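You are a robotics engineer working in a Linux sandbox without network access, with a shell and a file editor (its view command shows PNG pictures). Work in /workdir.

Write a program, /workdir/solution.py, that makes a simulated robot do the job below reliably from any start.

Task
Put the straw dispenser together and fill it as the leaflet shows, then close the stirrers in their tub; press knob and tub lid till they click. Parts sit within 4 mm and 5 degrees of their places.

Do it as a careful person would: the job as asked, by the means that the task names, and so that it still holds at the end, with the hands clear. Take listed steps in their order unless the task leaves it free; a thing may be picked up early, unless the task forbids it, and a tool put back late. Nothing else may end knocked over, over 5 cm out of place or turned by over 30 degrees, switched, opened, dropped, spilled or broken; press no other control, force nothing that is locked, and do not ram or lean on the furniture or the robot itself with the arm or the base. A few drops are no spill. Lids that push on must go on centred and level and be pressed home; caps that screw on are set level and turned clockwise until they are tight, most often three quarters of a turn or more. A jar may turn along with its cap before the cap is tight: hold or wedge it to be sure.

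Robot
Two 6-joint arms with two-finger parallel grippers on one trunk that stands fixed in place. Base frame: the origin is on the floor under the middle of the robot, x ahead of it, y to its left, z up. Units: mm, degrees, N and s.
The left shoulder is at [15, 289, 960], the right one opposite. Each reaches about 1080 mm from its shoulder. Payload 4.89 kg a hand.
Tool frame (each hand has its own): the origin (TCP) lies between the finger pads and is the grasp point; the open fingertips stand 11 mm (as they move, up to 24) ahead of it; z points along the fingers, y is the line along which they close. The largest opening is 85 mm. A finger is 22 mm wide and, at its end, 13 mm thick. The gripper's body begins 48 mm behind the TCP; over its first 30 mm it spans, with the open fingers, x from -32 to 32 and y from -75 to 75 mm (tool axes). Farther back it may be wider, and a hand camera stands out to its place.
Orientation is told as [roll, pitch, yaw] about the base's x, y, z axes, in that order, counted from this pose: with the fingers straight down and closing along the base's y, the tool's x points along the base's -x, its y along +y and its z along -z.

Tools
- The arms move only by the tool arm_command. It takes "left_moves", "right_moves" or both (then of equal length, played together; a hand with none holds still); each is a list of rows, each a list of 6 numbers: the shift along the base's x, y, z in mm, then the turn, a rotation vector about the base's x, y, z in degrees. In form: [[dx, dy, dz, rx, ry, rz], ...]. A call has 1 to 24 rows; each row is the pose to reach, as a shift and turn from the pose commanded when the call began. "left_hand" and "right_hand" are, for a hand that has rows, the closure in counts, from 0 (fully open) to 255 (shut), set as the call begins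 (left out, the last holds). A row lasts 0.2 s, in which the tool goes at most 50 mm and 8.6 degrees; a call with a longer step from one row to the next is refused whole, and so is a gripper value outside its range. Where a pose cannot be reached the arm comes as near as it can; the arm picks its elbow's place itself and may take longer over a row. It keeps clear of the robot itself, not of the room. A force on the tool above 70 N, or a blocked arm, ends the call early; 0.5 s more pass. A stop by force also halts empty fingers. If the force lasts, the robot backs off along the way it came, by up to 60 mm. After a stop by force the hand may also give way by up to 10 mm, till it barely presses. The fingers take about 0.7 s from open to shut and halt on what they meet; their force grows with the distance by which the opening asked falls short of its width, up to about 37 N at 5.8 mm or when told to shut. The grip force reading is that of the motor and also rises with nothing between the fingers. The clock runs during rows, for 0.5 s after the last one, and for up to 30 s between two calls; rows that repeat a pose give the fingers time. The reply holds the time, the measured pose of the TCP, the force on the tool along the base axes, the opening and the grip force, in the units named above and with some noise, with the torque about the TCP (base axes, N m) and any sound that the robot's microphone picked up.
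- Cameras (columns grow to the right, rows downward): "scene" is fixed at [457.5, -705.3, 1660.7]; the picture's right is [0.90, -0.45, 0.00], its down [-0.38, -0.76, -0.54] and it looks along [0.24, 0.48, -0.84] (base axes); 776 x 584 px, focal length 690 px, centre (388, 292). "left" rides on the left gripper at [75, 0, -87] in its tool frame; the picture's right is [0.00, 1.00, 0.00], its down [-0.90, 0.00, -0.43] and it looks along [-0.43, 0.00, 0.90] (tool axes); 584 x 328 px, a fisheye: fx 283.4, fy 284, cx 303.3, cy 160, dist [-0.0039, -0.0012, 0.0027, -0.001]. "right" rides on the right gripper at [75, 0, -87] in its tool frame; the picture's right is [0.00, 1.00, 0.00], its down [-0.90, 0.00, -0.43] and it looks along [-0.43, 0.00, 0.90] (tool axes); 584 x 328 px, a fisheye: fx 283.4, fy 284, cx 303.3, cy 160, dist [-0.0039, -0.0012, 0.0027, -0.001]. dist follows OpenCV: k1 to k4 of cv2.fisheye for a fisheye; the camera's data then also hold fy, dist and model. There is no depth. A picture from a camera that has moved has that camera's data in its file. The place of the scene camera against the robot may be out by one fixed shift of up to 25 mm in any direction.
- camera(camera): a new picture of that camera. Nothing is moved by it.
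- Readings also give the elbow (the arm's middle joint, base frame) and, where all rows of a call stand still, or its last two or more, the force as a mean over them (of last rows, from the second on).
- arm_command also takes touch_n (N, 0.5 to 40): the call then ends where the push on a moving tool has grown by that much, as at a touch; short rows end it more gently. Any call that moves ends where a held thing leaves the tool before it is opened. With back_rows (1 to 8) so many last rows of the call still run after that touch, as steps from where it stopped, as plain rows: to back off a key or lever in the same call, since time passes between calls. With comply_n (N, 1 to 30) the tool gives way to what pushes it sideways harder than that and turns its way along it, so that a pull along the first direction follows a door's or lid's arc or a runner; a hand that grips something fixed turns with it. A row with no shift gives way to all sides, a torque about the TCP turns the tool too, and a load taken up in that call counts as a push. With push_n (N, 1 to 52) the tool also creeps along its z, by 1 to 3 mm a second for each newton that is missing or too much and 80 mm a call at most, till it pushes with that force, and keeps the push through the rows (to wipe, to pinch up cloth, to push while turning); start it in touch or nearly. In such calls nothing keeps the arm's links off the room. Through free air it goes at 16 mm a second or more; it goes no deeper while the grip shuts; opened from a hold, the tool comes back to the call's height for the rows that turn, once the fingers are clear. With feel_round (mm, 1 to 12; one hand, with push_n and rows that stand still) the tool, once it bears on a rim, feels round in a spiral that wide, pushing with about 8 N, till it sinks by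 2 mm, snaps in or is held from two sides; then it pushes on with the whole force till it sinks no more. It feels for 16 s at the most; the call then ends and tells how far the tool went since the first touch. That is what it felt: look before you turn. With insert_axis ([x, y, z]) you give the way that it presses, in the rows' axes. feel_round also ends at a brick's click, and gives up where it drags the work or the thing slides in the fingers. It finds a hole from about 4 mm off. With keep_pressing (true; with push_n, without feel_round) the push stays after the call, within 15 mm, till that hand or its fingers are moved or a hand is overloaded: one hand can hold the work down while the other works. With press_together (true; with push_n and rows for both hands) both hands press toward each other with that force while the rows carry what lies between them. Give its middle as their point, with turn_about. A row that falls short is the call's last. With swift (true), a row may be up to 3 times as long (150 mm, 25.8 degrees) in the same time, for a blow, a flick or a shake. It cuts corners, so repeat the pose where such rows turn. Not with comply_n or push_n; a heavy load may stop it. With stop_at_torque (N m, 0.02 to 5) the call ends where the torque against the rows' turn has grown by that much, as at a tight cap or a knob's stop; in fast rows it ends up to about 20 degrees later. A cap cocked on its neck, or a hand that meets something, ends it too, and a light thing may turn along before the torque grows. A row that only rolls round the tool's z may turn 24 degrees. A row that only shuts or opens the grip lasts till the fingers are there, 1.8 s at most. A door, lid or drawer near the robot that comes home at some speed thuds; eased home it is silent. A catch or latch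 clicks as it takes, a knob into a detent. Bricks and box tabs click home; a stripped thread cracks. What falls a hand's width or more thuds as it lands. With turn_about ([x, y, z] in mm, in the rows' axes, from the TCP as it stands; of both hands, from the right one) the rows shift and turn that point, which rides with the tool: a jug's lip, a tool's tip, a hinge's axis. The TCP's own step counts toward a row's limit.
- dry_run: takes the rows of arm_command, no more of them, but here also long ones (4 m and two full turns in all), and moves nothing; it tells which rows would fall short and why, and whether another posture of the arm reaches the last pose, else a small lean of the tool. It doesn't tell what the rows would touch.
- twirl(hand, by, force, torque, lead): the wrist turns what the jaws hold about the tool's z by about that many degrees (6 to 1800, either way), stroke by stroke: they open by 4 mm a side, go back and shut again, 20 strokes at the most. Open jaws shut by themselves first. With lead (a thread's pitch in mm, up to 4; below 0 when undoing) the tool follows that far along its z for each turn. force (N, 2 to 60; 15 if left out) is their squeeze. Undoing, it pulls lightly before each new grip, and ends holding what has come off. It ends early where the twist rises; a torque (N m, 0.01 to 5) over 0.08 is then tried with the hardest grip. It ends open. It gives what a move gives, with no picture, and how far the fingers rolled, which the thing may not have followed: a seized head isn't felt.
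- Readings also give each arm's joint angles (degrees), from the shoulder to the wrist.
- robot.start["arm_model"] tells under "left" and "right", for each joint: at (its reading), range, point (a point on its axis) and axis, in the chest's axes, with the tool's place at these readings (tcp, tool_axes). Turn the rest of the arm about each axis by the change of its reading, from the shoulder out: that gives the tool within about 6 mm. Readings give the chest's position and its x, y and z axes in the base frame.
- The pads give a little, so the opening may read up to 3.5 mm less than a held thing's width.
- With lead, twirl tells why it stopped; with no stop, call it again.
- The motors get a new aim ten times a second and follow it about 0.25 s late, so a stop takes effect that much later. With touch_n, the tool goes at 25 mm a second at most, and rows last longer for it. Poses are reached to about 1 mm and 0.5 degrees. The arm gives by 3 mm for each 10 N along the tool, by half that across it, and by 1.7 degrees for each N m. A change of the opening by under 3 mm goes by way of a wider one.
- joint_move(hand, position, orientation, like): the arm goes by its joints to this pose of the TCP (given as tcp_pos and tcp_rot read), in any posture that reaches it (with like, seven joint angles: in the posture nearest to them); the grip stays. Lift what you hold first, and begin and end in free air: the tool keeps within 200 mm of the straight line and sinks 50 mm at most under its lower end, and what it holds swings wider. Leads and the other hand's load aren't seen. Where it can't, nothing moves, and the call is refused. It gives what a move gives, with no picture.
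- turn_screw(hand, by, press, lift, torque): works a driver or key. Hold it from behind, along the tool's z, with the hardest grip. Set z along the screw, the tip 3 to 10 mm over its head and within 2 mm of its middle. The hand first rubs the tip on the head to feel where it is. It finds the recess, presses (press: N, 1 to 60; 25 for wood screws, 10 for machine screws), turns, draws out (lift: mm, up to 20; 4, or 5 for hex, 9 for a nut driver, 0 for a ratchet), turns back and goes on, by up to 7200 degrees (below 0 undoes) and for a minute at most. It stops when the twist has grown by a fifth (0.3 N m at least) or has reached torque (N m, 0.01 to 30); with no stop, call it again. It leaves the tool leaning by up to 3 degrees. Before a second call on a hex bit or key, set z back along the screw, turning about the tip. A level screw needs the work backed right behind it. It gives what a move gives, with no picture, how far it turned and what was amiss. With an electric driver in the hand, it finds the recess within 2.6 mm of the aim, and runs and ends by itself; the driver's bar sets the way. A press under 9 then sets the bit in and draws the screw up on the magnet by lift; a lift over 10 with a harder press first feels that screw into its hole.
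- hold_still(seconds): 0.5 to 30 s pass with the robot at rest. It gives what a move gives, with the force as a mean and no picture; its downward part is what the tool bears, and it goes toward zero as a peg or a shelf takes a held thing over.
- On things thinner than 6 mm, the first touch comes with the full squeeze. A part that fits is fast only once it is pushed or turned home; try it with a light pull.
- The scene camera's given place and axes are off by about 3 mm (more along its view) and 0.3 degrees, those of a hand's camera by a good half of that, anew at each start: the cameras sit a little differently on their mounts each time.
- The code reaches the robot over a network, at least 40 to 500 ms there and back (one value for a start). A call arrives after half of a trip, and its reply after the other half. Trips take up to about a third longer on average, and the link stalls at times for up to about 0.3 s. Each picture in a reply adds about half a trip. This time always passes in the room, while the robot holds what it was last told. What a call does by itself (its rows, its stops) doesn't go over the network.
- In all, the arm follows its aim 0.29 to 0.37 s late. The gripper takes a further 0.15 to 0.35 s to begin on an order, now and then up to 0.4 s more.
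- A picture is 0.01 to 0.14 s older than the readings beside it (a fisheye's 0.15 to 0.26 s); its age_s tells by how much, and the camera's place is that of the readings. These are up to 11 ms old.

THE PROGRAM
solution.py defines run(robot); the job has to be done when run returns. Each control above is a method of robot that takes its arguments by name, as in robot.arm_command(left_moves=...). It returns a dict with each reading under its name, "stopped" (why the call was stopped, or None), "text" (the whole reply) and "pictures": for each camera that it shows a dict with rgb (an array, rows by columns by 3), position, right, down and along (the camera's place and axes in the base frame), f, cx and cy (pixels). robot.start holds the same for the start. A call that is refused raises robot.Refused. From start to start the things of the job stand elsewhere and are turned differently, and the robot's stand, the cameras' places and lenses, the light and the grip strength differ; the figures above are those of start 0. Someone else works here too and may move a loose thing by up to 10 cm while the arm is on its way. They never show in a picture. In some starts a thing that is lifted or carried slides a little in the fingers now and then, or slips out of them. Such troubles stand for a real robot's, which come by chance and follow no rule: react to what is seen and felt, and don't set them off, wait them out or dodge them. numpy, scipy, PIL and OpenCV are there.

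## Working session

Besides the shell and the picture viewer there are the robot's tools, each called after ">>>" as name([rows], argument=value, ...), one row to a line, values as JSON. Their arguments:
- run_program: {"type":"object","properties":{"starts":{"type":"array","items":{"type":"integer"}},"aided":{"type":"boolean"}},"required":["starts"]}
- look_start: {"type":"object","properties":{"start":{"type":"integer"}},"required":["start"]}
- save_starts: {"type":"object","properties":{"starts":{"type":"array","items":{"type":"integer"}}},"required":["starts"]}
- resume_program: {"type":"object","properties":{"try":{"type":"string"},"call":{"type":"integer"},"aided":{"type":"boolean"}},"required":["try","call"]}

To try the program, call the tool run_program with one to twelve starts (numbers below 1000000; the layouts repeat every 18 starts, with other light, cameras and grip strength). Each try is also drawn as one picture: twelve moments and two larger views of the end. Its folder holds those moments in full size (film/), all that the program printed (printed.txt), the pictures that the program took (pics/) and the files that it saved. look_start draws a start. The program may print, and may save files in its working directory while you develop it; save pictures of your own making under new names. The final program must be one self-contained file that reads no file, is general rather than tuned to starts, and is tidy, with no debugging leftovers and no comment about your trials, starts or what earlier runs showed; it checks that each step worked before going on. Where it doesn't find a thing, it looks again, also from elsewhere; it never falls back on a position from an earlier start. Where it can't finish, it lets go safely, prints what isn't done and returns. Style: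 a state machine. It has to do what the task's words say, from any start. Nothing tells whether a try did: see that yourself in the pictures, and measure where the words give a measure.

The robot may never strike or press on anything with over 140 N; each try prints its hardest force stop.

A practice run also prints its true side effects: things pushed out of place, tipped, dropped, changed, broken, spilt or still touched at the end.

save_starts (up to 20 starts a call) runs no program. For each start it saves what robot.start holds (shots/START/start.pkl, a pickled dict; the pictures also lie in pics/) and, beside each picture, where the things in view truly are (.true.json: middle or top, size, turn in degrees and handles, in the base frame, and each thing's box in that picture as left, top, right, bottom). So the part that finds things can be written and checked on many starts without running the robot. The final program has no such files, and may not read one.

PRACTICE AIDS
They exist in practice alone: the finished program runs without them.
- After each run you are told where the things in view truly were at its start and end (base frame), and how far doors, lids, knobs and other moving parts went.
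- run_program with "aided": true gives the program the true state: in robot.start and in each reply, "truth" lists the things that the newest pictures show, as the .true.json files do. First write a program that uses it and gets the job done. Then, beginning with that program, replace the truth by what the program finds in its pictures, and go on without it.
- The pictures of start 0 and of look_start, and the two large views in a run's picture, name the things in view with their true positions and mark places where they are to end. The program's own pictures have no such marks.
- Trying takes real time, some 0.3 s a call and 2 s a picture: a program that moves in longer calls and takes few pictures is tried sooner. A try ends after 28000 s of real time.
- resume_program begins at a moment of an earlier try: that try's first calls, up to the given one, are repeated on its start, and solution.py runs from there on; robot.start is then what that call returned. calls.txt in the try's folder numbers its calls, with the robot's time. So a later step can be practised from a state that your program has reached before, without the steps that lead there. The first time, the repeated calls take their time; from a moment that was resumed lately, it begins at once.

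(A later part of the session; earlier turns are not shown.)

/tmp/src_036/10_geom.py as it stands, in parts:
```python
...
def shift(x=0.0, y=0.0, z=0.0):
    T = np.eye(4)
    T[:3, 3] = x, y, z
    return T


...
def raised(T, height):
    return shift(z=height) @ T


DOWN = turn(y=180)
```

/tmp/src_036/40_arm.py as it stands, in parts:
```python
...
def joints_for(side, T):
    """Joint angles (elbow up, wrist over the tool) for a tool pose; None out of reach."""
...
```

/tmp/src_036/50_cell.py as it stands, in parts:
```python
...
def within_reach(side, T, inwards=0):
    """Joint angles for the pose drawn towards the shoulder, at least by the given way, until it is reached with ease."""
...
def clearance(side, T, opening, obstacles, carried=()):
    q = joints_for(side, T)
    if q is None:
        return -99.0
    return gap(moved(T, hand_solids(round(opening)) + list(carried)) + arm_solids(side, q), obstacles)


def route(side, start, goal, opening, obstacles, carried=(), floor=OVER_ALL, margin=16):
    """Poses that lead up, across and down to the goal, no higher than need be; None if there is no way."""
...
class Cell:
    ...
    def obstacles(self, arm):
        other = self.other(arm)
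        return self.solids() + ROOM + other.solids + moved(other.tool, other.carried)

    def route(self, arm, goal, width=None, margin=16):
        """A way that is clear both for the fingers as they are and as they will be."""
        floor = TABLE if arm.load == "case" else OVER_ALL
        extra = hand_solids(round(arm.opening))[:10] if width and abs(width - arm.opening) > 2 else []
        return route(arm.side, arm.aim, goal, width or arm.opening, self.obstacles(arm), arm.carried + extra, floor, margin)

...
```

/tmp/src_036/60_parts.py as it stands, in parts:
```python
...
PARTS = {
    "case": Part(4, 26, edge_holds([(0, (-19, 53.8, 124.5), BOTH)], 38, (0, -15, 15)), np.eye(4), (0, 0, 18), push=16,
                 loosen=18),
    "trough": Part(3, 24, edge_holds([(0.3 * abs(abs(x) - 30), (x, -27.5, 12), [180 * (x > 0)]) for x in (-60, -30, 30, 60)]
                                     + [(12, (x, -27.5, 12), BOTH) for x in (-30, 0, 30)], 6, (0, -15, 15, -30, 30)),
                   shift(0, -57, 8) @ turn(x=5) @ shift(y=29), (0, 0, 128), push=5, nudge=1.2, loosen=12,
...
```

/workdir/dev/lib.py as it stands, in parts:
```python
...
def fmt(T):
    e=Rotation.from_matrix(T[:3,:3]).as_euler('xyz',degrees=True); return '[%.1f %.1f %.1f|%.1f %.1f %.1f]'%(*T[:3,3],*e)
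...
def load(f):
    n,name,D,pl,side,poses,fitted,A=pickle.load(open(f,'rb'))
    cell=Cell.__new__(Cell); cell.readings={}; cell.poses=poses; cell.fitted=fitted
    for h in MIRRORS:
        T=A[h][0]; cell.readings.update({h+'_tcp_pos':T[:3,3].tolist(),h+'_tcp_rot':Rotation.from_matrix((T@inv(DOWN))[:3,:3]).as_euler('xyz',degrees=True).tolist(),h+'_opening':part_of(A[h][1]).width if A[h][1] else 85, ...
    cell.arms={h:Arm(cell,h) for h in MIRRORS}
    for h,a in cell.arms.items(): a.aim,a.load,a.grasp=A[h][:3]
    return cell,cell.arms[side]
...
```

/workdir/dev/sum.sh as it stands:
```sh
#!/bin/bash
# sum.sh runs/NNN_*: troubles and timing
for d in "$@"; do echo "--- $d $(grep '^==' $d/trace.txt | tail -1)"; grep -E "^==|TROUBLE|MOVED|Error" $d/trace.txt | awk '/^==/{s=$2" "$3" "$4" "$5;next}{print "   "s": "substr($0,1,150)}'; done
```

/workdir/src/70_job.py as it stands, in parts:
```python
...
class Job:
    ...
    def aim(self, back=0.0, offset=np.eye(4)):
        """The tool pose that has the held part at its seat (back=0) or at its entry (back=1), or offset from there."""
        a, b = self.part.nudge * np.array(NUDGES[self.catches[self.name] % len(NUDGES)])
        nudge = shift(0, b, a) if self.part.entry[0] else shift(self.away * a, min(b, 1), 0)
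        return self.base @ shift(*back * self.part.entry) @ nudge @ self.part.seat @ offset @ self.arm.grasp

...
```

>>> run_program(starts=[100,101,102,103,104,105,106,107,108,109,110,111])

```text
start 100: the program ran to its end; ended at 811 s after 319 calls; force stops 0; side effects: none; picture: runs/037_start100/film.png
truly, at the start (base frame, mm): dispenser case middle [738.0, -18.0, 802.0], turned -90.0 degrees; jumbo straw middle [791.0, -339.0, 767.0], turned -179.0 degrees; jumbo straw middle [760.0, -339.0, 767.0], turned -179.0 degrees; jumbo straw middle [729.0, -340.0, 767.0], turned -179.0 degrees; jumbo straw middle [698.0, -340.0, 767.0], turned -179.0 degrees; straw trough middle [988.0, -366.0, 754.0], turned 137.0 degrees; grooved roller middle [833.0, -338.0, 766.0], turned 1.0 degrees; dispenser window middle [792.0, 308.0, 790.0], turned -90.0 degrees; dispenser cover middle [947.0, 334.0, 769.0], turned 82.0 degrees; slim stirrer tub middle [726.0, 417.0, 807.0], turned -59.0 degrees; stirrer bundle middle [682.0, 308.0, 805.0], turned -90.0 degrees; roller knob middle [651.0, -341.0, 765.0], turned 1.0 degrees; slim tub lid middle [602.0, 383.0, 751.0], turned -93.0 degrees; tub parts board middle [777.0, 308.0, 755.0], turned -90.0 degrees; straw parts board middle [782.0, -339.0, 753.0], turned -89.0 degrees; scrap tray middle [835.0, 560.0, 755.0], turned -90.0 degrees
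truly, at the end (base frame, mm): dispenser case middle [738.0, -18.0, 802.0], turned -90.0 degrees; jumbo straw middle [728.0, -61.0, 802.0], turned 180.0 degrees; jumbo straw middle [760.0, -59.0, 805.0], turned 180.0 degrees; jumbo straw middle [752.0, -60.0, 800.0], turned 0.0 degrees; straw trough middle [708.0, -61.0, 756.0], turned 90.0 degrees; grooved roller middle [739.0, -66.0, 784.0], turned 0.0 degrees; dispenser window middle [722.0, -61.0, 822.0], turned -90.0 degrees; dispenser cover middle [754.0, -62.0, 877.0], turned 90.0 degrees; slim stirrer tub middle [751.0, 112.0, 807.0], turned -88.0 degrees; stirrer bundle middle [752.0, 112.0, 809.0], turned -125.0 degrees; roller knob middle [739.0, -192.0, 785.0], turned 0.0 degrees; slim tub lid middle [751.0, 112.0, 865.0], turned -122.0 degrees
The dispenser is put together and filled, and the stirrer tub is closed.

start 101: the program ran to its end; ended at 909 s after 378 calls; force stops 0; side effects: none; picture: runs/037_start101/film.png
truly, at the start (base frame, mm): dispenser case middle [617.0, -96.0, 802.0], turned 34.0 degrees; jumbo straw middle [617.0, -402.0, 767.0], turned -178.0 degrees; jumbo straw middle [586.0, -403.0, 767.0], turned -178.0 degrees; jumbo straw middle [555.0, -404.0, 767.0], turned -178.0 degrees; jumbo straw middle [524.0, -405.0, 767.0], turned -178.0 degrees; straw trough middle [817.0, -437.0, 754.0], turned 30.0 degrees; grooved roller middle [660.0, -401.0, 766.0], turned 2.0 degrees; dispenser window middle [621.0, 254.0, 790.0], turned -87.0 degrees; dispenser cover middle [711.0, 259.0, 771.0], turned -87.0 degrees; slim stirrer tub middle [482.0, 361.0, 807.0], turned -122.0 degrees; stirrer bundle middle [511.0, 249.0, 805.0], turned -87.0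 degrees; roller knob middle [478.0, -407.0, 765.0], turned 2.0 degrees; slim tub lid middle [516.0, 161.0, 754.0], turned -87.0 degrees; straw parts board middle [609.0, -402.0, 753.0], turned -88.0 degrees; tub parts board middle [606.0, 254.0, 755.0], turned -87.0 degrees
truly, at the end (base frame, mm): dispenser case middle [616.0, -97.0, 802.0], turned 34.0 degrees; jumbo straw middle [648.0, -66.0, 804.0], turned 123.0 degrees; jumbo straw middle [651.0, -70.0, 795.0], turned 125.0 degrees; straw trough middle [669.0, -97.0, 756.0], turned 34.0 degrees; grooved roller middle [656.0, -68.0, 784.0], turned -55.0 degrees; dispenser window middle [662.0, -86.0, 822.0], turned -146.0 degrees; dispenser cover middle [643.0, -58.0, 877.0], turned -145.0 degrees; slim stirrer tub middle [501.0, -160.0, 807.0], turned -175.0 degrees; stirrer bundle middle [501.0, -160.0, 809.0], turned -110.0 degrees; slim tub lid middle [501.0, -160.0, 865.0], turned -112.0 degrees; straw parts board middle [608.0, -403.0, 753.0], turned -88.0 degrees; scrap tray middle [685.0, 510.0, 755.0], turned -90.0 degrees; tub parts board middle [606.0, 254.0, 755.0], turned -87.0 degrees
knob, carry: no clear way for the right arm
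knob, carry: no clear way for the right arm
knob, carry: no clear way for the right arm
knob, carry: no clear way for the right arm
knob, carry: no clear way for the right arm
straw 1, choose: no hand can take it to its seat
The dispenser is put together and filled, and the stirrer tub is closed.

start 102: the program ran to its end; ended at 916 s after 380 calls; force stops 0; side effects: none; picture: runs/037_start102/film.png
truly, at the start (base frame, mm): dispenser case middle [762.0, -21.0, 802.0], turned -98.0 degrees; jumbo straw middle [723.0, -355.0, 767.0], turned 179.0 degrees; jumbo straw middle [692.0, -355.0, 767.0], turned 179.0 degrees; jumbo straw middle [661.0, -355.0, 767.0], turned 179.0 degrees; jumbo straw middle [630.0, -354.0, 767.0], turned 179.0 degrees; straw trough middle [912.0, -310.0, 754.0], turned 175.0 degrees; grooved roller middle [766.0, -356.0, 766.0], turned -1.0 degrees; dispenser window middle [740.0, 305.0, 790.0], turned -90.0 degrees; dispenser cover middle [830.0, 305.0, 771.0], turned -90.0 degrees; slim stirrer tub middle [692.0, 408.0, 807.0], turned 77.0 degrees; stirrer bundle middle [630.0, 305.0, 805.0], turned -90.0 degrees; roller knob middle [584.0, -354.0, 765.0], turned 0.0 degrees; slim tub lid middle [604.0, 238.0, 754.0], turned -13.0 degrees; straw parts board middle [715.0, -355.0, 753.0], turned -91.0 degrees; tub parts board middle [725.0, 305.0, 755.0], turned -90.0 degrees
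truly, at the end (base frame, mm): dispenser case middle [762.0, -20.0, 802.0], turned -98.0 degrees; jumbo straw middle [747.0, -62.0, 802.0], turned 172.0 degrees; jumbo straw middle [760.0, -63.0, 795.0], turned -8.0 degrees; jumbo straw middle [770.0, -62.0, 800.0], turned -8.0 degrees; straw trough middle [727.0, -59.0, 756.0], turned -98.0 degrees; grooved roller middle [757.0, -69.0, 784.0], turned 172.0 degrees; dispenser window middle [740.0, -62.0, 822.0], turned -98.0 degrees; dispenser cover middle [773.0, -64.0, 877.0], turned -98.0 degrees; slim stirrer tub middle [792.0, 107.0, 807.0], turned 38.0 degrees; stirrer bundle middle [794.0, 109.0, 809.0], turned -92.0 degrees; roller knob middle [740.0, -194.0, 785.0], turned -8.0 degrees; slim tub lid middle [792.0, 107.0, 865.0], turned -20.0 degrees; straw parts board middle [715.0, -355.0, 753.0], turned -91.0 degrees; tub parts board middle [725.0, 305.0, 755.0], turned -90.0 degrees; scrap tray middle [785.0, 560.0, 755.0], turned -90.0 degrees
trough, carry: the right arm was stopped: stopped in row 8 (right hand): the held thing left the tool; the commanded pose is now the measured one
window, thread: it caught on the way in
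The dispenser is put together and filled, and the stirrer tub is closed.

start 103: the program ran to its end; ended at 796 s after 337 calls; force stops 0; side effects: none; picture: runs/037_start103/film.png
truly, at the start (base frame, mm): dispenser case middle [594.0, -75.0, 802.0], turned -54.0 degrees; jumbo straw middle [634.0, -395.0, 767.0], turned -180.0 degrees; jumbo straw middle [603.0, -395.0, 767.0], turned -180.0 degrees; jumbo straw middle [572.0, -395.0, 767.0], turned -180.0 degrees; jumbo straw middle [541.0, -395.0, 767.0], turned -180.0 degrees; straw trough middle [747.0, -395.0, 756.0], turned -90.0 degrees; grooved roller middle [676.0, -395.0, 766.0], turned 0.0 degrees; dispenser window middle [640.0, 255.0, 790.0], turned -90.0 degrees; dispenser cover middle [734.0, 239.0, 771.0], turned 81.0 degrees; slim stirrer tub middle [551.0, 358.0, 807.0], turned 158.0 degrees; stirrer bundle middle [530.0, 255.0, 805.0], turned -90.0 degrees; roller knob middle [494.0, -395.0, 765.0], turned 0.0 degrees; slim tub lid middle [530.0, 167.0, 754.0], turned -90.0 degrees; tub parts board middle [625.0, 255.0, 755.0], turned -90.0 degrees; straw parts board middle [625.0, -395.0, 753.0], turned -90.0 degrees
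truly, at the end (base frame, mm): dispenser case middle [593.0, -75.0, 802.0], turned -54.0 degrees; jumbo straw middle [612.0, -117.0, 801.0], turned -144.0 degrees; jumbo straw middle [623.0, -110.0, 795.0], turned 36.0 degrees; jumbo straw middle [638.0, -98.0, 806.0], turned -144.0 degrees; jumbo straw middle [631.0, -102.0, 800.0], turned 36.0 degrees; straw trough middle [595.0, -127.0, 756.0], turned -54.0 degrees; grooved roller middle [623.0, -113.0, 784.0], turned -144.0 degrees; dispenser window middle [605.0, -119.0, 822.0], turned -54.0 degrees; dispenser cover middle [631.0, -101.0, 877.0], turned 126.0 degrees; slim stirrer tub middle [527.0, 39.0, 807.0], turned 134.0 degrees; stirrer bundle middle [525.0, 37.0, 809.0], turned -114.0 degrees; roller knob middle [698.0, -215.0, 785.0], turned 36.0 degrees; slim tub lid middle [527.0, 39.0, 865.0], turned -83.0 degrees; straw parts board middle [625.0, -395.0, 753.0], turned -90.0 degrees; scrap tray middle [685.0, 510.0, 755.0], turned -90.0 degrees; tub parts board middle [625.0, 255.0, 755.0], turned -90.0 degrees
The dispenser is put together and filled, and the stirrer tub is closed.

start 104: the program ran to its end; ended at 833 s after 347 calls; force stops 0; side effects: none; picture: runs/037_start104/film.png
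truly, at the start (base frame, mm): dispenser case middle [717.0, 7.0, 802.0], turned 156.0 degrees; jumbo straw middle [725.0, -323.0, 767.0], turned -179.0 degrees; jumbo straw middle [694.0, -324.0, 767.0], turned -179.0 degrees; jumbo straw middle [663.0, -324.0, 767.0], turned -179.0 degrees; jumbo straw middle [632.0, -325.0, 767.0], turned -179.0 degrees; straw trough middle [839.0, -260.0, 756.0], turned -94.0 degrees; grooved roller middle [767.0, -322.0, 766.0], turned 1.0 degrees; dispenser window middle [740.0, 305.0, 790.0], turned -90.0 degrees; dispenser cover middle [893.0, 377.0, 771.0], turned 180.0 degrees; slim stirrer tub middle [666.0, 406.0, 807.0], turned -117.0 degrees; stirrer bundle middle [630.0, 305.0, 805.0], turned -90.0 degrees; roller knob middle [585.0, -326.0, 765.0], turned 1.0 degrees; slim tub lid middle [559.0, 250.0, 753.0], turned 46.0 degrees; straw parts board middle [716.0, -323.0, 753.0], turned -89.0 degrees; tub parts board middle [725.0, 305.0, 755.0], turned -90.0 degrees
truly, at the end (base frame, mm): dispenser case middle [688.0, -11.0, 802.0], turned -129.0 degrees; straw trough middle [637.0, -26.0, 756.0], turned 51.0 degrees; grooved roller middle [658.0, -49.0, 784.0], turned -39.0 degrees; dispenser window middle [647.0, -35.0, 822.0], turned -129.0 degrees; dispenser cover middle [672.0, -54.0, 877.0], turned -129.0 degrees; slim stirrer tub middle [779.0, 84.0, 807.0], turned -156.0 degrees; stirrer bundle middle [779.0, 83.0, 809.0], turned -104.0 degrees; roller knob middle [579.0, -148.0, 785.0], turned -39.0 degrees; slim tub lid middle [779.0, 84.0, 865.0], turned 36.0 degrees; straw parts board middle [717.0, -323.0, 753.0], turned -89.0 degrees; tub parts board middle [725.0, 305.0, 755.0], turned -90.0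 degrees; scrap tray middle [785.0, 560.0, 755.0], turned -90.0 degrees
The dispenser is put together and filled, and the stirrer tub is closed.

start 105: the program ran to its end; ended at 857 s after 366 calls; force stops 0; side effects: none; picture: runs/037_start105/film.png
truly, at the start (base frame, mm): dispenser case middle [691.0, -69.0, 802.0], turned -84.0 degrees; jumbo straw middle [634.0, -395.0, 767.0], turned -180.0 degrees; jumbo straw middle [603.0, -395.0, 767.0], turned -180.0 degrees; jumbo straw middle [572.0, -395.0, 767.0], turned -180.0 degrees; jumbo straw middle [541.0, -395.0, 767.0], turned -180.0 degrees; straw trough middle [844.0, -396.0, 754.0], turned 18.0 degrees; grooved roller middle [676.0, -395.0, 766.0], turned 0.0 degrees; dispenser window middle [640.0, 255.0, 790.0], turned -90.0 degrees; dispenser cover middle [730.0, 255.0, 771.0], turned -90.0 degrees; slim stirrer tub middle [508.0, 357.0, 807.0], turned -32.0 degrees; stirrer bundle middle [530.0, 255.0, 805.0], turned -90.0 degrees; roller knob middle [494.0, -395.0, 765.0], turned 0.0 degrees; slim tub lid middle [450.0, 163.0, 751.0], turned -89.0 degrees; tub parts board middle [625.0, 255.0, 755.0], turned -90.0 degrees; straw parts board middle [625.0, -395.0, 753.0], turned -90.0 degrees; dispenser leaflet middle [905.0, -57.0, 873.0], turned -89.0 degrees
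truly, at the end (base frame, mm): dispenser case middle [691.0, -69.0, 802.0], turned -84.0 degrees; jumbo straw middle [685.0, -112.0, 801.0], turned -174.0 degrees; jumbo straw middle [699.0, -110.0, 795.0], turned 8.0 degrees; jumbo straw middle [717.0, -109.0, 805.0], turned -174.0 degrees; jumbo straw middle [709.0, -111.0, 800.0], turned 6.0 degrees; straw trough middle [666.0, -117.0, 756.0], turned 96.0 degrees; grooved roller middle [697.0, -117.0, 784.0], turned -174.0 degrees; dispenser window middle [679.0, -113.0, 822.0], turned -84.0 degrees; dispenser cover middle [711.0, -110.0, 877.0], turned -84.0 degrees; slim stirrer tub middle [690.0, 62.0, 807.0], turned -55.0 degrees; stirrer bundle middle [690.0, 59.0, 809.0], turned -118.0 degrees; roller knob middle [711.0, -243.0, 785.0], turned 6.0 degrees; slim tub lid middle [690.0, 62.0, 865.0], turned -112.0 degrees; straw parts board middle [626.0, -395.0, 753.0], turned -90.0 degrees; scrap tray middle [685.0, 510.0, 755.0], turned -90.0 degrees; fresh cartridge middle [690.0, 718.0, 825.0], turned -90.0 degrees
knob, pick: it is not where it was
The dispenser is put together and filled, and the stirrer tub is closed.

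start 106: the program ran to its end; ended at 897 s after 327 calls; force stops 0; side effects: none; picture: runs/037_start106/film.png
truly, at the start (base frame, mm): dispenser case middle [768.0, -48.0, 802.0], turned -178.0 degrees; jumbo straw middle [784.0, -345.0, 767.0], turned -180.0 degrees; jumbo straw middle [753.0, -345.0, 767.0], turned -180.0 degrees; jumbo straw middle [722.0, -345.0, 767.0], turned -180.0 degrees; jumbo straw middle [691.0, -345.0, 767.0], turned -180.0 degrees; straw trough middle [968.0, -301.0, 755.0], turned -15.0 degrees; grooved roller middle [826.0, -345.0, 766.0], turned 0.0 degrees; dispenser window middle [774.0, 287.0, 790.0], turned -90.0 degrees; dispenser cover middle [935.0, 335.0, 770.0], turned 48.0 degrees; slim stirrer tub middle [658.0, 414.0, 807.0], turned -80.0 degrees; stirrer bundle middle [664.0, 286.0, 805.0], turned -90.0 degrees; roller knob middle [644.0, -345.0, 765.0], turned 0.0 degrees; slim tub lid middle [707.0, 199.0, 754.0], turned 130.0 degrees; straw parts board middle [775.0, -345.0, 753.0], turned -90.0 degrees
truly, at the end (base frame, mm): dispenser case middle [650.0, -31.0, 802.0], turned -90.0 degrees; jumbo straw middle [640.0, -74.0, 802.0], turned 179.0 degrees; jumbo straw middle [648.0, -74.0, 794.0], turned -180.0 degrees; jumbo straw middle [672.0, -75.0, 805.0], turned 180.0 degrees; jumbo straw middle [663.0, -76.0, 800.0], turned 0.0 degrees; straw trough middle [620.0, -74.0, 756.0], turned -90.0 degrees; grooved roller middle [651.0, -80.0, 784.0], turned 0.0 degrees; dispenser window middle [633.0, -74.0, 822.0], turned -90.0 degrees; dispenser cover middle [666.0, -74.0, 877.0], turned 90.0 degrees; slim stirrer tub middle [665.0, 99.0, 807.0], turned -111.0 degrees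; stirrer bundle middle [664.0, 99.0, 809.0], turned -119.0 degrees; roller knob middle [650.0, -206.0, 785.0], turned 0.0 degrees; slim tub lid middle [665.0, 99.0, 865.0], turned 130.0 degrees
The dispenser is put together and filled, and the stirrer tub is closed.

start 107: the program ran to its end; ended at 849 s after 338 calls; force stops 0; side effects: none; picture: runs/037_start107/film.png
truly, at the start (base frame, mm): dispenser case middle [775.0, -48.0, 802.0], turned 178.0 degrees; jumbo straw middle [787.0, -378.0, 767.0], turned 176.0 degrees; jumbo straw middle [756.0, -375.0, 767.0], turned 176.0 degrees; jumbo straw middle [725.0, -373.0, 767.0], turned 176.0 degrees; jumbo straw middle [694.0, -371.0, 767.0], turned 176.0 degrees; straw trough middle [967.0, -391.0, 755.0], turned 24.0 degrees; grooved roller middle [830.0, -381.0, 766.0], turned -4.0 degrees; dispenser window middle [790.0, 255.0, 790.0], turned -90.0 degrees; dispenser cover middle [946.0, 288.0, 769.0], turned 86.0 degrees; slim stirrer tub middle [708.0, 369.0, 807.0], turned -14.0 degrees; stirrer bundle middle [680.0, 255.0, 805.0], turned -90.0 degrees; roller knob middle [648.0, -367.0, 765.0], turned -4.0 degrees; slim tub lid middle [628.0, 166.0, 754.0], turned 1.0 degrees; straw parts board middle [779.0, -377.0, 753.0], turned -94.0 degrees; tub parts board middle [775.0, 255.0, 755.0], turned -90.0 degrees
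truly, at the end (base frame, mm): dispenser case middle [777.0, -61.0, 802.0], turned -94.0 degrees; jumbo straw middle [763.0, -104.0, 801.0], turned -4.0 degrees; jumbo straw middle [778.0, -104.0, 795.0], turned -4.0 degrees; jumbo straw middle [796.0, -106.0, 805.0], turned 176.0 degrees; jumbo straw middle [788.0, -104.0, 800.0], turned -4.0 degrees; straw trough middle [744.0, -100.0, 756.0], turned 86.0 degrees; grooved roller middle [775.0, -109.0, 784.0], turned 176.0 degrees; dispenser window middle [757.0, -103.0, 822.0], turned -94.0 degrees; dispenser cover middle [789.0, -105.0, 877.0], turned 86.0 degrees; slim stirrer tub middle [799.0, 69.0, 807.0], turned -49.0 degrees; stirrer bundle middle [798.0, 68.0, 809.0], turned -99.0 degrees; roller knob middle [765.0, -235.0, 785.0], turned -4.0 degrees; slim tub lid middle [799.0, 69.0, 865.0], turned -4.0 degrees; straw parts board middle [779.0, -377.0, 753.0], turned -94.0 degrees
The dispenser is put together and filled, and the stirrer tub is closed.

start 108: the program ran to its end; ended at 929 s after 366 calls; force stops 0; side effects: none; picture: runs/037_start108/film.png
truly, at the start (base frame, mm): dispenser case middle [757.0, -228.0, 802.0], turned 3.0 degrees; jumbo straw middle [775.0, -484.0, 767.0], turned -176.0 degrees; jumbo straw middle [744.0, -486.0, 767.0], turned -176.0 degrees; jumbo straw middle [713.0, -489.0, 767.0], turned -176.0 degrees; jumbo straw middle [682.0, -491.0, 767.0], turned -176.0 degrees; straw trough middle [963.0, -456.0, 754.0], turned 171.0 degrees; grooved roller middle [817.0, -481.0, 766.0], turned 4.0 degrees; dispenser window middle [778.0, 130.0, 790.0], turned -89.0 degrees; dispenser cover middle [928.0, 129.0, 771.0], turned -172.0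 degrees; slim stirrer tub middle [665.0, 190.0, 807.0], turned 92.0 degrees; stirrer bundle middle [668.0, 128.0, 805.0], turned -89.0 degrees; roller knob middle [635.0, -494.0, 765.0], turned 4.0 degrees; slim tub lid middle [631.0, 13.0, 754.0], turned -67.0 degrees; straw parts board middle [766.0, -485.0, 753.0], turned -86.0 degrees; tub parts board middle [763.0, 130.0, 755.0], turned -89.0 degrees
truly, at the end (base frame, mm): dispenser case middle [763.0, -178.0, 802.0], turned -36.0 degrees; jumbo straw middle [792.0, -211.0, 802.0], turned -125.0 degrees; jumbo straw middle [800.0, -201.0, 795.0], turned 54.0 degrees; jumbo straw middle [811.0, -186.0, 805.0], turned -126.0 degrees; jumbo straw middle [806.0, -193.0, 800.0], turned 54.0 degrees; straw trough middle [781.0, -228.0, 756.0], turned 144.0 degrees; grooved roller middle [803.0, -207.0, 784.0], turned -126.0 degrees; dispenser window middle [789.0, -217.0, 822.0], turned -36.0 degrees; dispenser cover middle [808.0, -192.0, 877.0], turned 144.0 degrees; slim stirrer tub middle [665.0, -90.0, 807.0], turned 56.0 degrees; stirrer bundle middle [666.0, -89.0, 809.0], turned -102.0 degrees; roller knob middle [906.0, -281.0, 785.0], turned 54.0 degrees; slim tub lid middle [665.0, -90.0, 865.0], turned -73.0 degrees; straw parts board middle [768.0, -484.0, 753.0], turned -86.0 degrees; fresh cartridge middle [840.0, 618.0, 825.0], turned -90.0 degrees
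roller, locate: the roller has moved
The dispenser is put together and filled, and the stirrer tub is closed.

start 109: the program ran to its end; ended at 862 s after 351 calls; force stops 0; side effects: none; picture: runs/037_start109/film.png
truly, at the start (base frame, mm): dispenser case middle [808.0, -19.0, 802.0], turned 40.0 degrees; jumbo straw middle [823.0, -350.0, 767.0], turned 178.0 degrees; jumbo straw middle [792.0, -349.0, 767.0], turned 178.0 degrees; jumbo straw middle [761.0, -348.0, 767.0], turned 178.0 degrees; jumbo straw middle [730.0, -347.0, 767.0], turned 178.0 degrees; straw trough middle [987.0, -363.0, 755.0], turned 75.0 degrees; grooved roller middle [865.0, -351.0, 766.0], turned -2.0 degrees; dispenser window middle [839.0, 319.0, 790.0], turned -83.0 degrees; dispenser cover middle [928.0, 330.0, 771.0], turned -83.0 degrees; slim stirrer tub middle [740.0, 412.0, 807.0], turned 20.0 degrees; stirrer bundle middle [729.0, 307.0, 805.0], turned -83.0 degrees; roller knob middle [683.0, -346.0, 765.0], turned -2.0 degrees; slim tub lid middle [702.0, 190.0, 754.0], turned -178.0 degrees; straw parts board middle [814.0, -350.0, 753.0], turned -92.0 degrees
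truly, at the end (base frame, mm): dispenser case middle [728.0, -15.0, 802.0], turned -81.0 degrees; jumbo straw middle [724.0, -59.0, 801.0], turned -171.0 degrees; jumbo straw middle [756.0, -53.0, 805.0], turned -171.0 degrees; jumbo straw middle [748.0, -55.0, 800.0], turned 9.0 degrees; jumbo straw middle [737.0, -56.0, 795.0], turned 9.0 degrees; straw trough middle [705.0, -60.0, 756.0], turned 99.0 degrees; grooved roller middle [736.0, -62.0, 784.0], turned -171.0 degrees; dispenser window middle [718.0, -59.0, 822.0], turned -81.0 degrees; dispenser cover middle [750.0, -54.0, 877.0], turned -81.0 degrees; slim stirrer tub middle [721.0, 117.0, 807.0], turned -2.0 degrees; stirrer bundle middle [721.0, 116.0, 809.0], turned -98.0 degrees; roller knob middle [755.0, -187.0, 785.0], turned 9.0 degrees; slim tub lid middle [721.0, 117.0, 865.0], turned 161.0 degrees
The dispenser is put together and filled, and the stirrer tub is closed.

start 110: the program ran to its end; ended at 1022 s after 418 calls; force stops 0; side effects: none; picture: runs/037_start110/film.png
truly, at the start (base frame, mm): dispenser case middle [808.0, -69.0, 802.0], turned 150.0 degrees; jumbo straw middle [842.0, -390.0, 767.0], turned 180.0 degrees; jumbo straw middle [811.0, -390.0, 767.0], turned 180.0 degrees; jumbo straw middle [780.0, -390.0, 767.0], turned 180.0 degrees; jumbo straw middle [749.0, -390.0, 767.0], turned 180.0 degrees; straw trough middle [1033.0, -375.0, 754.0], turned -171.0 degrees; grooved roller middle [884.0, -391.0, 766.0], turned 0.0 degrees; dispenser window middle [844.0, 262.0, 790.0], turned -87.0 degrees; dispenser cover middle [934.0, 266.0, 771.0], turned -87.0 degrees; slim stirrer tub middle [787.0, 242.0, 807.0], turned 0.0 degrees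; stirrer bundle middle [734.0, 257.0, 805.0], turned -87.0 degrees; roller knob middle [702.0, -390.0, 765.0], turned 0.0 degrees; slim tub lid middle [661.0, 219.0, 752.0], turned -164.0 degrees; straw parts board middle [833.0, -390.0, 753.0], turned -90.0 degrees; tub parts board middle [829.0, 262.0, 755.0], turned -87.0 degrees
truly, at the end (base frame, mm): dispenser case middle [740.0, -64.0, 802.0], turned -100.0 degrees; jumbo straw middle [723.0, -104.0, 802.0], turned 170.0 degrees; jumbo straw middle [736.0, -106.0, 795.0], turned 170.0 degrees; straw trough middle [703.0, -100.0, 756.0], turned -100.0 degrees; grooved roller middle [732.0, -112.0, 784.0], turned 170.0 degrees; dispenser window middle [716.0, -104.0, 822.0], turned -100.0 degrees; dispenser cover middle [748.0, -109.0, 877.0], turned -101.0 degrees; slim stirrer tub middle [777.0, 63.0, 807.0], turned -10.0 degrees; stirrer bundle middle [778.0, 59.0, 809.0], turned -99.0 degrees; roller knob middle [710.0, -236.0, 785.0], turned 170.0 degrees; slim tub lid middle [777.0, 63.0, 865.0], turned -141.0 degrees
roller, carry: the right arm was stopped: stopped in row 10 (right hand): the held thing left the tool; the commanded pose is now the measured one
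knob, pick: it is not where it was
The dispenser is put together and filled, and the stirrer tub is closed.

start 111: the program ran to its end; ended at 827 s after 344 calls; force stops 0; side effects: none; picture: runs/037_start111/film.png
truly, at the start (base frame, mm): dispenser case middle [770.0, -112.0, 802.0], turned 158.0 degrees; jumbo straw middle [784.0, -395.0, 767.0], turned -180.0 degrees; jumbo straw middle [753.0, -395.0, 767.0], turned -180.0 degrees; jumbo straw middle [722.0, -395.0, 767.0], turned -180.0 degrees; jumbo straw middle [691.0, -395.0, 767.0], turned -180.0 degrees; straw trough middle [897.0, -395.0, 756.0], turned -90.0 degrees; grooved roller middle [826.0, -395.0, 766.0], turned 0.0 degrees; dispenser window middle [796.0, 242.0, 790.0], turned -88.0 degrees; dispenser cover middle [982.0, 257.0, 769.0], turned -21.0 degrees; slim stirrer tub middle [713.0, 328.0, 807.0], turned -54.0 degrees; stirrer bundle middle [686.0, 239.0, 805.0], turned -88.0 degrees; roller knob middle [644.0, -395.0, 765.0], turned 0.0 degrees; slim tub lid middle [629.0, 309.0, 754.0], turned -163.0 degrees; tub parts board middle [781.0, 242.0, 755.0], turned -88.0 degrees
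truly, at the end (base frame, mm): dispenser case middle [688.0, -77.0, 802.0], turned -80.0 degrees; jumbo straw middle [685.0, -121.0, 802.0], turned -170.0 degrees; jumbo straw middle [698.0, -118.0, 794.0], turned 10.0 degrees; jumbo straw middle [717.0, -116.0, 805.0], turned -170.0 degrees; jumbo straw middle [708.0, -115.0, 800.0], turned 10.0 degrees; straw trough middle [665.0, -121.0, 756.0], turned -80.0 degrees; grooved roller middle [697.0, -125.0, 784.0], turned -170.0 degrees; dispenser window middle [679.0, -123.0, 822.0], turned -80.0 degrees; dispenser cover middle [712.0, -117.0, 877.0], turned -80.0 degrees; slim stirrer tub middle [679.0, 54.0, 807.0], turned -74.0 degrees; stirrer bundle middle [677.0, 53.0, 809.0], turned -107.0 degrees; roller knob middle [718.0, -249.0, 785.0], turned 10.0 degrees; slim tub lid middle [679.0, 54.0, 865.0], turned 177.0 degrees; straw parts board middle [775.0, -395.0, 753.0], turned -90.0 degrees
The dispenser is put together and filled, and the stirrer tub is closed.
```

```bash
cd /workdir; dev/sum.sh runs/037_start10[1258] runs/037_start110; sed -n '/== choose knob/,/== choose window/p' runs/037_start101/trace.txt | cut -c1-190 | grep -v "pic \|refine" | head -70
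```

```text
--- runs/037_start101 == finish end n376 t902 cpu445
   carry knob n102 t253: !! TROUBLE no clear way for the right arm
   carry knob n102 t253: !! TROUBLE no clear way for the right arm
   carry knob n102 t253: !! TROUBLE no clear way for the right arm
   carry knob n102 t253: !! TROUBLE no clear way for the right arm
   carry knob n102 t253: !! TROUBLE no clear way for the right arm
   choose straw 1 n156: !! TROUBLE no hand can take it to its seat
--- runs/037_start102 == finish end n378 t908 cpu438
   carry trough n45 t122: !! TROUBLE the right arm was stopped: stopped in row 8 (right hand): the held thing left the tool; the commanded pose is now the measured one
   thread window n168 t426: !! TROUBLE it caught on the way in
--- runs/037_start105 == finish end n364 t850 cpu520
   pick knob n91 t226: !! TROUBLE it is not where it was
--- runs/037_start108 == finish end n364 t921 cpu421
   locate roller n79 t208: !! TROUBLE the roller has moved
--- runs/037_start110 == finish end n416 t1014 cpu566
   carry roller n92 t238: !! TROUBLE the right arm was stopped: stopped in row 10 (right hand): the held thing left the tool; the commanded pose is now the measured one
   pick knob n151 t381: !! TROUBLE it is not where it was
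== choose knob n89 t222 cpu237
    plan right 49 [7.1 0.0 19.4|0.0 12.0 0.0] 0  
== locate knob n89 t222 cpu237
    find knob [476.3 -406.3 766.0|-0.0 -0.0 -88.2]0.92
    plan right 49 [7.1 0.0 19.4|0.0 12.0 0.0] 0  
== pick knob n94 t236 cpu239
  95 t242 r16 [-341.2 -191.9 88.0|-0.1 11.8 -122.3] F[-0.3 -0.1 -0. ] M[-1  3 -4] o44.5 g0.0
  97 t244 r3 [-341.4 -191.9 89.1|-0.1 11.1 -122.8] F[-0.5 -0.2  0.2] M[-3  1 -2] o44.5 g0.0
  98 t245 r3 [-341.3 -192.5 88.3|0.2 11.4 -122.7] F[-0.6 -0.5 -0.6] M[-2  0  1] o44.5 g0.0
  99 t246 r3 [-342.4 -192.8 89.2|0.2 11.4 -122.7] F[0.4 0.3 0.5] M[-3  2 -1] o44.5 g0.1
  100 t249 r12T [-338.2 -185.2 46.4|0.2 11.4 -122.7] F[ 0.2 -0.6  0.4] M[ 0 -4  2] o44.5 g0.1
  101 t251 r3 [-337.7 -185.7 46.9|0.0 11.0 -122.7] F[ 1.6 -1.8  0.5] M[ 0 -6 -1] o29.2 g42.0
  102 t253 r7 [-333.1 -178.9 59.8|-0.2 -0.9 -122.7] F[ 0.4  0.7 -0.4] M[-1  1 -4] o29.2 g42.1
== carry knob n102 t253 cpu240
!! TROUBLE no clear way for the right arm
== recover knob n102 t253 cpu244
== carry knob n102 t253 cpu244
!! TROUBLE no clear way for the right arm
== recover knob n102 t253 cpu248
== carry knob n102 t253 cpu248
!! TROUBLE no clear way for the right arm
== recover knob n102 t253 cpu253
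== carry knob n102 t253 cpu253
!! TROUBLE no clear way for the right arm
== recover knob n102 t253 cpu258
== carry knob n102 t253 cpu258
!! TROUBLE no clear way for the right arm
== recover knob n102 t253 cpu261
== put_back knob n102 t253 cpu261
  103 t276 r3 [-332.8 -179.8 60.9|-0.1 -0.2 -122.2] F[ 0.7 -0.7  0.6] M[5 2 1] o29.2 g41.9
  104 t279 r10T [-333.4 -179.8 25.0|-0.1 -0.3 -122.2] F[ 0.5 -0.1  0.5] M[-1 -1  1] o29.2 g41.7 stopped in row 9 (right hand): the force on the tool changed by as much as was asked; the 
  105 t281 r3 [-333.4 -179.9 25.0|0.0 -0.3 -122.2] F[-0.2  0.9 -0.4] M[ 0 -4  4] o44.1 g0.1
  106 t283 r7 [-343.9 -194.9 91.4|0.0 11.7 -122.3] F[-0.4 -0.3 -0. ] M[1 3 0] o44.1 g0.0
== choose knob n106 t283 cpu261
    plan right 49 [7.1 0.0 19.4|0.0 12.0 0.0] 0  
== locate knob n106 t283 cpu262
    find knob [476.9 -406.1 763.8|0.0 0.4 -87.7]0.94 [520.4 -316.9 755.6|-0.0 -0.1 -163.4]0.24
    plan right 49 [7.1 0.0 19.4|0.0 12.0 0.0] 0  
== pick knob n110 t289 cpu264
  111 t296 r16 [-342.4 -193.2 87.3|-0.1 12.1 -121.7] F[-0.3 -0.9  0.3] M[0 0 2] o43.6 g0.0
  113 t297 r3 [-342.4 -193.4 88.3|0.2 11.7 -122.1] F[-0.2  0.  -0.1] M[-2  5  1] o43.6 g0.0
  114 t301 r12T [-337.7 -185.6 43.3|0.2 11.8 -122.1] F[-0.1  0.3 -0.6] M[ 3 -2  1] o43.6 g0.1
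  115 t302 r3 [-337.4 -185.9 43.5|-0.1 11.4 -122.2] F[ 1.  -1.9  0.5] M[-4 -4 -1] o28.7 g41.8
  116 t305 r7 [-333.9 -179.4 59.9|-0.2 -0.6 -122.1] F[-0.9  0.  -0.6] M[-2  1  2] o28.7 g42.0
== carry knob n116 t305 cpu264
  117 t312 r24 [143.2 0.0 118.1|0.2 0.1 0.1] F[ 0.3  0.4 -0.4] M[ 3  1 -2] o28.7 g41.6
  118 t314 r5 [155.8 -0.8 46.8|0.2 0.1 0.1] F[ 0.8 -0.3 -0.2] M[4 0 1] o28.7 g41.5
== align knob n118 t314 cpu266
  120 t318 l13 [32.5 252.9 186.7|0.0 -46.1 -64.4] F[ 0.3 -0.2 -0.6] M[-1 -3  2] o84.9 g0.1
  122 t323 r3 [155.8 -0.7 46.9|0.3 0.1 0.1] F[-0.1 -0.4  0.4] M[-2 -1 -1] o28.7 g41.5
  123 t324 r3 [155.3 -0.8 46.2|-0.2 -0.0 0.1] F[ 0.   0.7 -0.5] M[2 0 0] o28.7 g41.5
  124 t325 r3 [156.1 0.5 45.8|-0.2 0.1 0.1] F[-0.2 -0.8 -1. ] M[ 2  0 -2] o28.7 g41.8
    slid [-0.5 0.4 0.6|-0.0 -0.0 -0.2] watched True obs [35.2 253.1 186.8|0.0 -46.1 -65.0]
== insert knob n124 t325 cpu270
  125 t328 r8T [130.9 0.3 45.0|-0.3 -0.6 -0.1] F[ 0.2 -0.4 -0.4] M[ 1 -3 -8] o28.7 g42.0 heard: snap stopped in row 8 (right hand): the force on the tool changed by as much as was asked; the
== release knob n125 t328 cpu270
  126 t329 r3 [131.0 0.3 44.9|-0.3 -0.6 -0.1] F[ 0.  -0.6 -1.1] M[-1  1  4] o37.9 g0.0
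  127 t331 r7 [147.0 0.2 108.0|-0.4 11.4 -0.3] F[ 0.6  0.  -0.8] M[ 3 -2 -4] o37.9 g0.1
== tick_off knob n127 t331 cpu270
== choose window n127 t331 cpu270
```

```bash
cd /workdir; sed -n '/== choose knob/,/== choose window/p' runs/037_start110/trace.txt | cut -c1-190 | grep -v "pic " | head -70
```

```text
== choose knob n146 t367 cpu304
    plan right 36 [7.1 0.0 19.4|0.0 12.0 0.0] 0  
== locate knob n146 t367 cpu304
    refine_either_way@locate knob x2 d[-0.3 0.1 0.8|-0.0 0.0 -0.1] share 0.91 merit 90
    find knob [701.9 -389.0 764.7|-0.0 0.5 -90.5]0.92
    plan right 37 [7.1 0.0 19.4|0.0 12.0 0.0] 0  
== pick knob n151 t381 cpu306
  152 t387 r16 [300.7 22.4 87.2|-0.1 12.9 9.9] F[-0.1 -0.9 -0.4] M[ 1 -1  1] o44.3 g0.1
    refine@pick knob x1 d[-0.8 3.0 -0.0|-0.0 -0.0 1.5] share 0.03 merit -35
!! TROUBLE it is not where it was
== recover knob n153 t387 cpu307
== survey knob n153 t387 cpu307
    find board 2 [831.7 -389.9 740.0|-0.0 -0.0 179.7]0.92 [827.6 262.1 740.0|-0.0 -0.0 2.8]0.60
    find case [732.8 -106.1 740.0|-0.0 -0.0 -100.4]0.77 [958.2 -45.7 740.0|0.0 -0.0 89.5]0.35
    find leaflet [1017.0 -68.8 740.0|-0.0 0.0 0.1]0.92 [1162.5 -105.2 740.0|-0.0 0.0 0.2]0.68
    find straw [748.2 -389.9 766.7|-0.0 -0.7 90.1]0.99 [779.2 -390.2 766.5|-0.0 -0.9 90.2]0.99 [841.1 -390.6 766.4|-0.0 -0.9 90.3]0.99 [809.7 -390.3 767.3|-0.0 -0.9 90.2]0.98
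    find knob [703.4 -389.2 758.5|0.0 0.2 90.2]0.03
    find knob [718.1 -330.0 759.3|-125.9 89.1 -156.9]0.71 [942.6 269.1 763.3|-2.6 -89.9 151.6]0.12
    find cover [933.4 267.4 745.6|-1.6 -0.0 92.8]0.90 [742.0 345.7 744.2|0.5 -1.4 0.4]0.25
    find tub [785.8 242.3 748.1|0.2 0.3 0.0]0.94 [857.1 417.0 749.3|-0.3 0.4 -0.0]0.50
    find bundle [732.7 258.4 746.2|0.0 0.2 0.0]0.93 [781.2 415.1 746.5|-0.2 -0.0 0.0]0.31
    find lid [661.5 219.5 744.1|0.5 -11.5 -0.1]0.99 [763.2 482.9 744.9|14.0 7.0 0.9]0.49
    find window [844.1 263.1 745.2|-0.0 0.5 92.5]0.89 [878.4 413.9 746.1|0.0 -0.2 -0.6]0.16
== arrange knob n181 t431 cpu463
== choose knob n181 t431 cpu464
    plan right 195 [-17.6 -0.0 14.6|0.0 45.0 180.0] 0 HOME 
== locate knob n181 t431 cpu468
    refine_either_way@locate knob x2 d[-0.7 0.4 -0.1|0.0 0.1 0.1] share 0.69 merit 62
    find knob
    plan right 192 [-17.6 -0.0 14.6|0.0 45.0 180.0] 0 HOME 
== pick knob n185 t467 cpu474
  186 t477 r15 [230.4 -18.9 69.8|-0.3 -44.0 99.7] F[ 0.2 -0.3 -0.6] M[-4 -2 -1] o44.1 g0.0
    refine@pick knob x1 d[-0.4 0.2 0.2|-0.0 0.1 -0.0] share 0.82 merit 45
    refine@pick knob x3 d[-0.3 0.0 0.0|0.0 0.5 0.0] share 0.72 merit 99
  188 t479 r3 [229.3 -19.5 70.1|-0.5 -44.7 99.9] F[0.3 0.9 0.4] M[ 0 -3 -2] o44.1 g0.1
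  189 t482 r12T [224.7 11.9 38.2|-0.5 -44.7 99.9] F[-0.1 -1.7 -0.5] M[ 0 -1  2] o44.1 g0.1
  190 t484 r3 [224.7 11.8 38.4|-0.5 -44.7 99.9] F[0.4 0.5 1. ] M[ 5  2 -2] o29.1 g22.9
  191 t486 r7 [222.3 26.1 55.2|49.9 89.5 -30.6] F[ 0.7  0.2 -0.6] M[3 1 1] o29.1 g22.4
== put_back knob n191 t486 cpu475
  192 t492 r24 [285.1 21.9 56.1|0.1 -0.3 -170.0] F[-0.5 -0.8 -0.7] M[-1  1  0] o29.1 g23.1
  193 t493 r2 [285.1 21.9 56.1|0.1 -0.3 -170.0] F[ 0.5 -0.  -0.3] M[-2  4 -1] o29.1 g22.5
  194 t495 r10T [285.4 22.2 27.0|0.2 -0.3 -169.9] F[-0.1 -0.7  1.2] M[-3  2 -3] o29.1 g23.2 stopped in row 9 (right hand): the force on the tool changed by as much as was asked; the 
  195 t497 r3 [285.4 22.3 27.1|0.2 -0.3 -169.9] F[-1.2  0.3  0.3] M[ 1 -1 -4] o44.7 g0.2
  196 t499 r7 [334.4 30.7 72.4|-0.3 45.3 9.9] F[0.  0.3 1.4] M[1 0 0] o44.7 g0.1
== choose knob n196 t499 cpu475
    plan right 48 [7.1 0.0 19.4|0.0 12.0 0.0] 0  
== locate knob n196 t499 cpu475
    refine_either_way@locate knob x2 d[0.3 -1.0 1.5|0.0 0.0 0.4] share 0.80 merit 70
    find knob [703.3 -390.5 764.5|0.0 -0.2 89.7]0.79 [749.5 -300.1 755.0|0.0 0.2 -166.3]0.16
    plan right 52 [7.1 0.0 19.4|0.0 12.0 0.0] 0  
== pick knob n200 t506 cpu477
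  201 t512 r16 [268.8 20.8 86.7|-0.0 11.9 -169.9] F[ 0.3 -0.2 -0.4] M[ 2  2 -3] o43.8 g0.0
    refine@pick knob x1 d[-0.2 0.1 0.1|0.0 0.0 0.4] share 0.85 merit 46
    refine@pick knob x3 d[-0.1 0.1 0.3|-0.0 -0.0 0.0] share 0.78 merit 102
  203 t514 r3 [269.5 20.1 86.8|-0.1 11.9 -169.9] F[0.2 0.4 0. ] M[ 2 -2  1] o43.8 g0.1
  204 t517 r12T [277.8 20.9 42.7|-0.0 11.9 -169.9] F[-0.3 -0.3  0.2] M[ 1 -2  0] o43.8 g0.1
  205 t519 r3 [277.9 21.1 42.9|0.2 11.4 -169.8] F[0.  0.4 0. ] M[ 3  0 -3] o28.8 g22.4
  206 t521 r7 [285.2 22.9 58.8|0.2 -0.6 -169.9] F[ 0.4 -0.4 -0. ] M[ 3  3 -1] o28.8 g22.8
== carry knob n206 t521 cpu477
  207 t527 r24 [197.6 5.0 150.4|4.2 -10.9 61.6] F[-0.  -0.3 -1.5] M[-2  1 -1] o28.8 g23.2
  208 t531 r16 [155.8 -0.6 45.9|-0.1 0.0 -0.0] F[-0.1 -0.1 -0.1] M[-4 -1 -4] o28.8 g22.8
== align knob n208 t531 cpu478
  210 t536 l18 [-4.8 -231.6 182.2|-0.2 -45.8 55.7] F[0.5 0.2 0.5] M[-3 -3  2] o85.4 g0.1
    refine@case_views case x2 d[0.6 -0.3 -0.0|-0.0 0.0 0.3] share 0.82 merit 220
  212 t541 r3 [156.4 -0.6 45.8|0.1 -0.1 0.3] F[-0.2  0.3 -0.4] M[-1  1 -3] o28.8 g22.7
  213 t542 r3 [155.8 0.2 45.9|0.1 -0.1 0.3] F[-0.4  0.  -1.4] M[ 2  1 -1] o28.8 g22.0
    slid [0.9 -0.1 -0.7|-0.0 0.7 0.4] watched True obs [-6.6 -231.2 182.3|-0.2 -45.8 55.4]
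== insert knob n213 t542 cpu481
  214 t544 r8T [130.4 1.0 45.9|0.0 -0.3 -0.1] F[-0.6  0.7 -0.3] M[ -2   3 -17] o28.8 g22.6 heard: snap stopped in row 8 (right hand): the force on the tool changed by as much as was asked; t
== release knob n214 t544 cpu481
```

```bash
cd /workdir; sed -n '/== choose straw 1/,/== locate straw 1/p' runs/037_start101/trace.txt | cut -c1-190 | grep -v "pic " | head -30; grep -n "== arrange" -A2 runs/037_start101/trace.txt | head; cat > dev/q.py <<'E'
exec(open('/workdir/dev/lib.py').read())
cell,arm=load('runs/037_start101/state_102.pkl'); cell.snags=[]
C=cell.poses['case']; p=PARTS['knob']
goal=C@shift(*p.entry)@p.seat@arm.grasp
print(fmt(arm.aim@DOWN),joints_for('right',arm.aim)); print(fmt(goal@DOWN),joints_for('right',goal)); print(fmt(C))
ob=cell.obstacles(arm)
print([clearance('right',T,29,ob,arm.carried) for T in (arm.aim,goal)])
for h in range(0,200,20): 
    T=raised(goal,h); print(h,joints_for('right',T),clearance('right',T,29,ob,arm.carried),within_reach('right',T))
print(cell.route(arm,goal) is None,cell.route(arm,goal,margin=6) is None)
E
python3 dev/q.py
```

```text
== choose straw 1 n156 t392 cpu280
!! TROUBLE no hand can take it to its seat
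== recover straw 1 n156 t392 cpu280
== survey straw 1 n156 t392 cpu280
    find board 2 [607.0 -402.3 740.0|0.0 0.0 2.0]0.96 [606.1 253.5 740.0|-0.0 -0.0 2.8]0.61
    find case [651.5 -71.5 740.0|0.0 0.0 34.5]0.81
    find leaflet [817.1 -14.9 740.0|-0.0 0.0 2.3]0.90 [1025.8 -240.4 740.0|0.0 -0.0 0.5]0.46
    find straw [523.0 -405.5 768.3|0.0 -1.0 92.5]0.98 [553.8 -404.6 768.5|0.0 -0.5 92.2]0.97 [615.8 -402.5 768.0|0.0 -0.2 91.9]0.96 [584.7 -403.5 768.3|0.0 -0.4 92.1]0.96
    find cover [711.9 258.9 746.8|-1.1 -0.2 93.0]0.98 [492.6 233.2 746.0|0.9 -1.6 93.0]0.58
    find tub [482.6 360.8 746.8|0.1 -0.0 -0.0]0.90 [492.5 196.2 747.6|0.5 0.4 0.0]0.39
    find bundle [511.7 248.8 747.0|-0.0 -0.2 0.0]0.91 [570.6 411.1 748.1|0.0 0.0 -0.0]0.18
    find lid [515.6 160.9 747.0|0.2 0.0 -0.0]0.99 [578.4 416.5 742.0|13.5 4.0 0.6]0.43
== arrange straw 1 n184 t442 cpu366
== choose straw 1 n184 t442 cpu367
    plan right 34 [-15.0 0.0 19.5|0.0 -0.0 0.0] 0  
== locate straw 1 n184 t442 cpu367
24:== arrange trough n22 t33 cpu88
25-== choose trough n22 t33 cpu202
26-  24 pic left 
--
272:== arrange straw 1 n184 t442 cpu366
273-== choose straw 1 n184 t442 cpu367
274-    plan right 34 [-15.0 0.0 19.5|0.0 -0.0 0.0] 0  
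[476.8 -413.4 820.0|0.0 11.3 -88.5] [-24.19   8.68 134.61 138.34  79.81  63.87]
[787.4 21.4 807.3|0.0 12.0 34.2] [ 22.86  71.28  23.41  82.91  92.34 -11.07]
[652.1 -70.5 740.0|0.0 0.0 34.2]
[np.float64(30.0), np.float64(10.000000000000057)]
0 [ 22.86  71.28  23.41  82.91  92.34 -11.07] 10.000000000000057 [ 22.86  71.28  23.41  82.91  92.34 -11.07]
20 [ 22.86  70.85  21.34  80.42  92.34 -11.07] 9.999982186695718 [ 22.86  70.85  21.34  80.42  92.34 -11.07]
40 [ 22.86  70.74  18.63  77.6   92.34 -11.07] 24.605351749661832 [ 22.86  70.74  18.63  77.6   92.34 -11.07]
60 None -99.0 [ 22.77  66.96  23.33  78.51  92.36 -11.16]
80 None -99.0 [ 22.67  63.69  26.88  78.81  92.38 -11.26]
100 None -99.0 [ 22.67  63.8   23.75  75.78  92.38 -11.26]
120 None -99.0 [ 22.57  60.87  26.57  75.68  92.4  -11.35]
140 None -99.0 [ 22.57  61.35  22.7   72.29  92.4  -11.35]
160 None -99.0 [ 22.47  58.7   24.91  71.85  92.42 -11.45]
180 None -99.0 [ 22.36  56.31  26.56  71.12  92.44 -11.56]
True True
```

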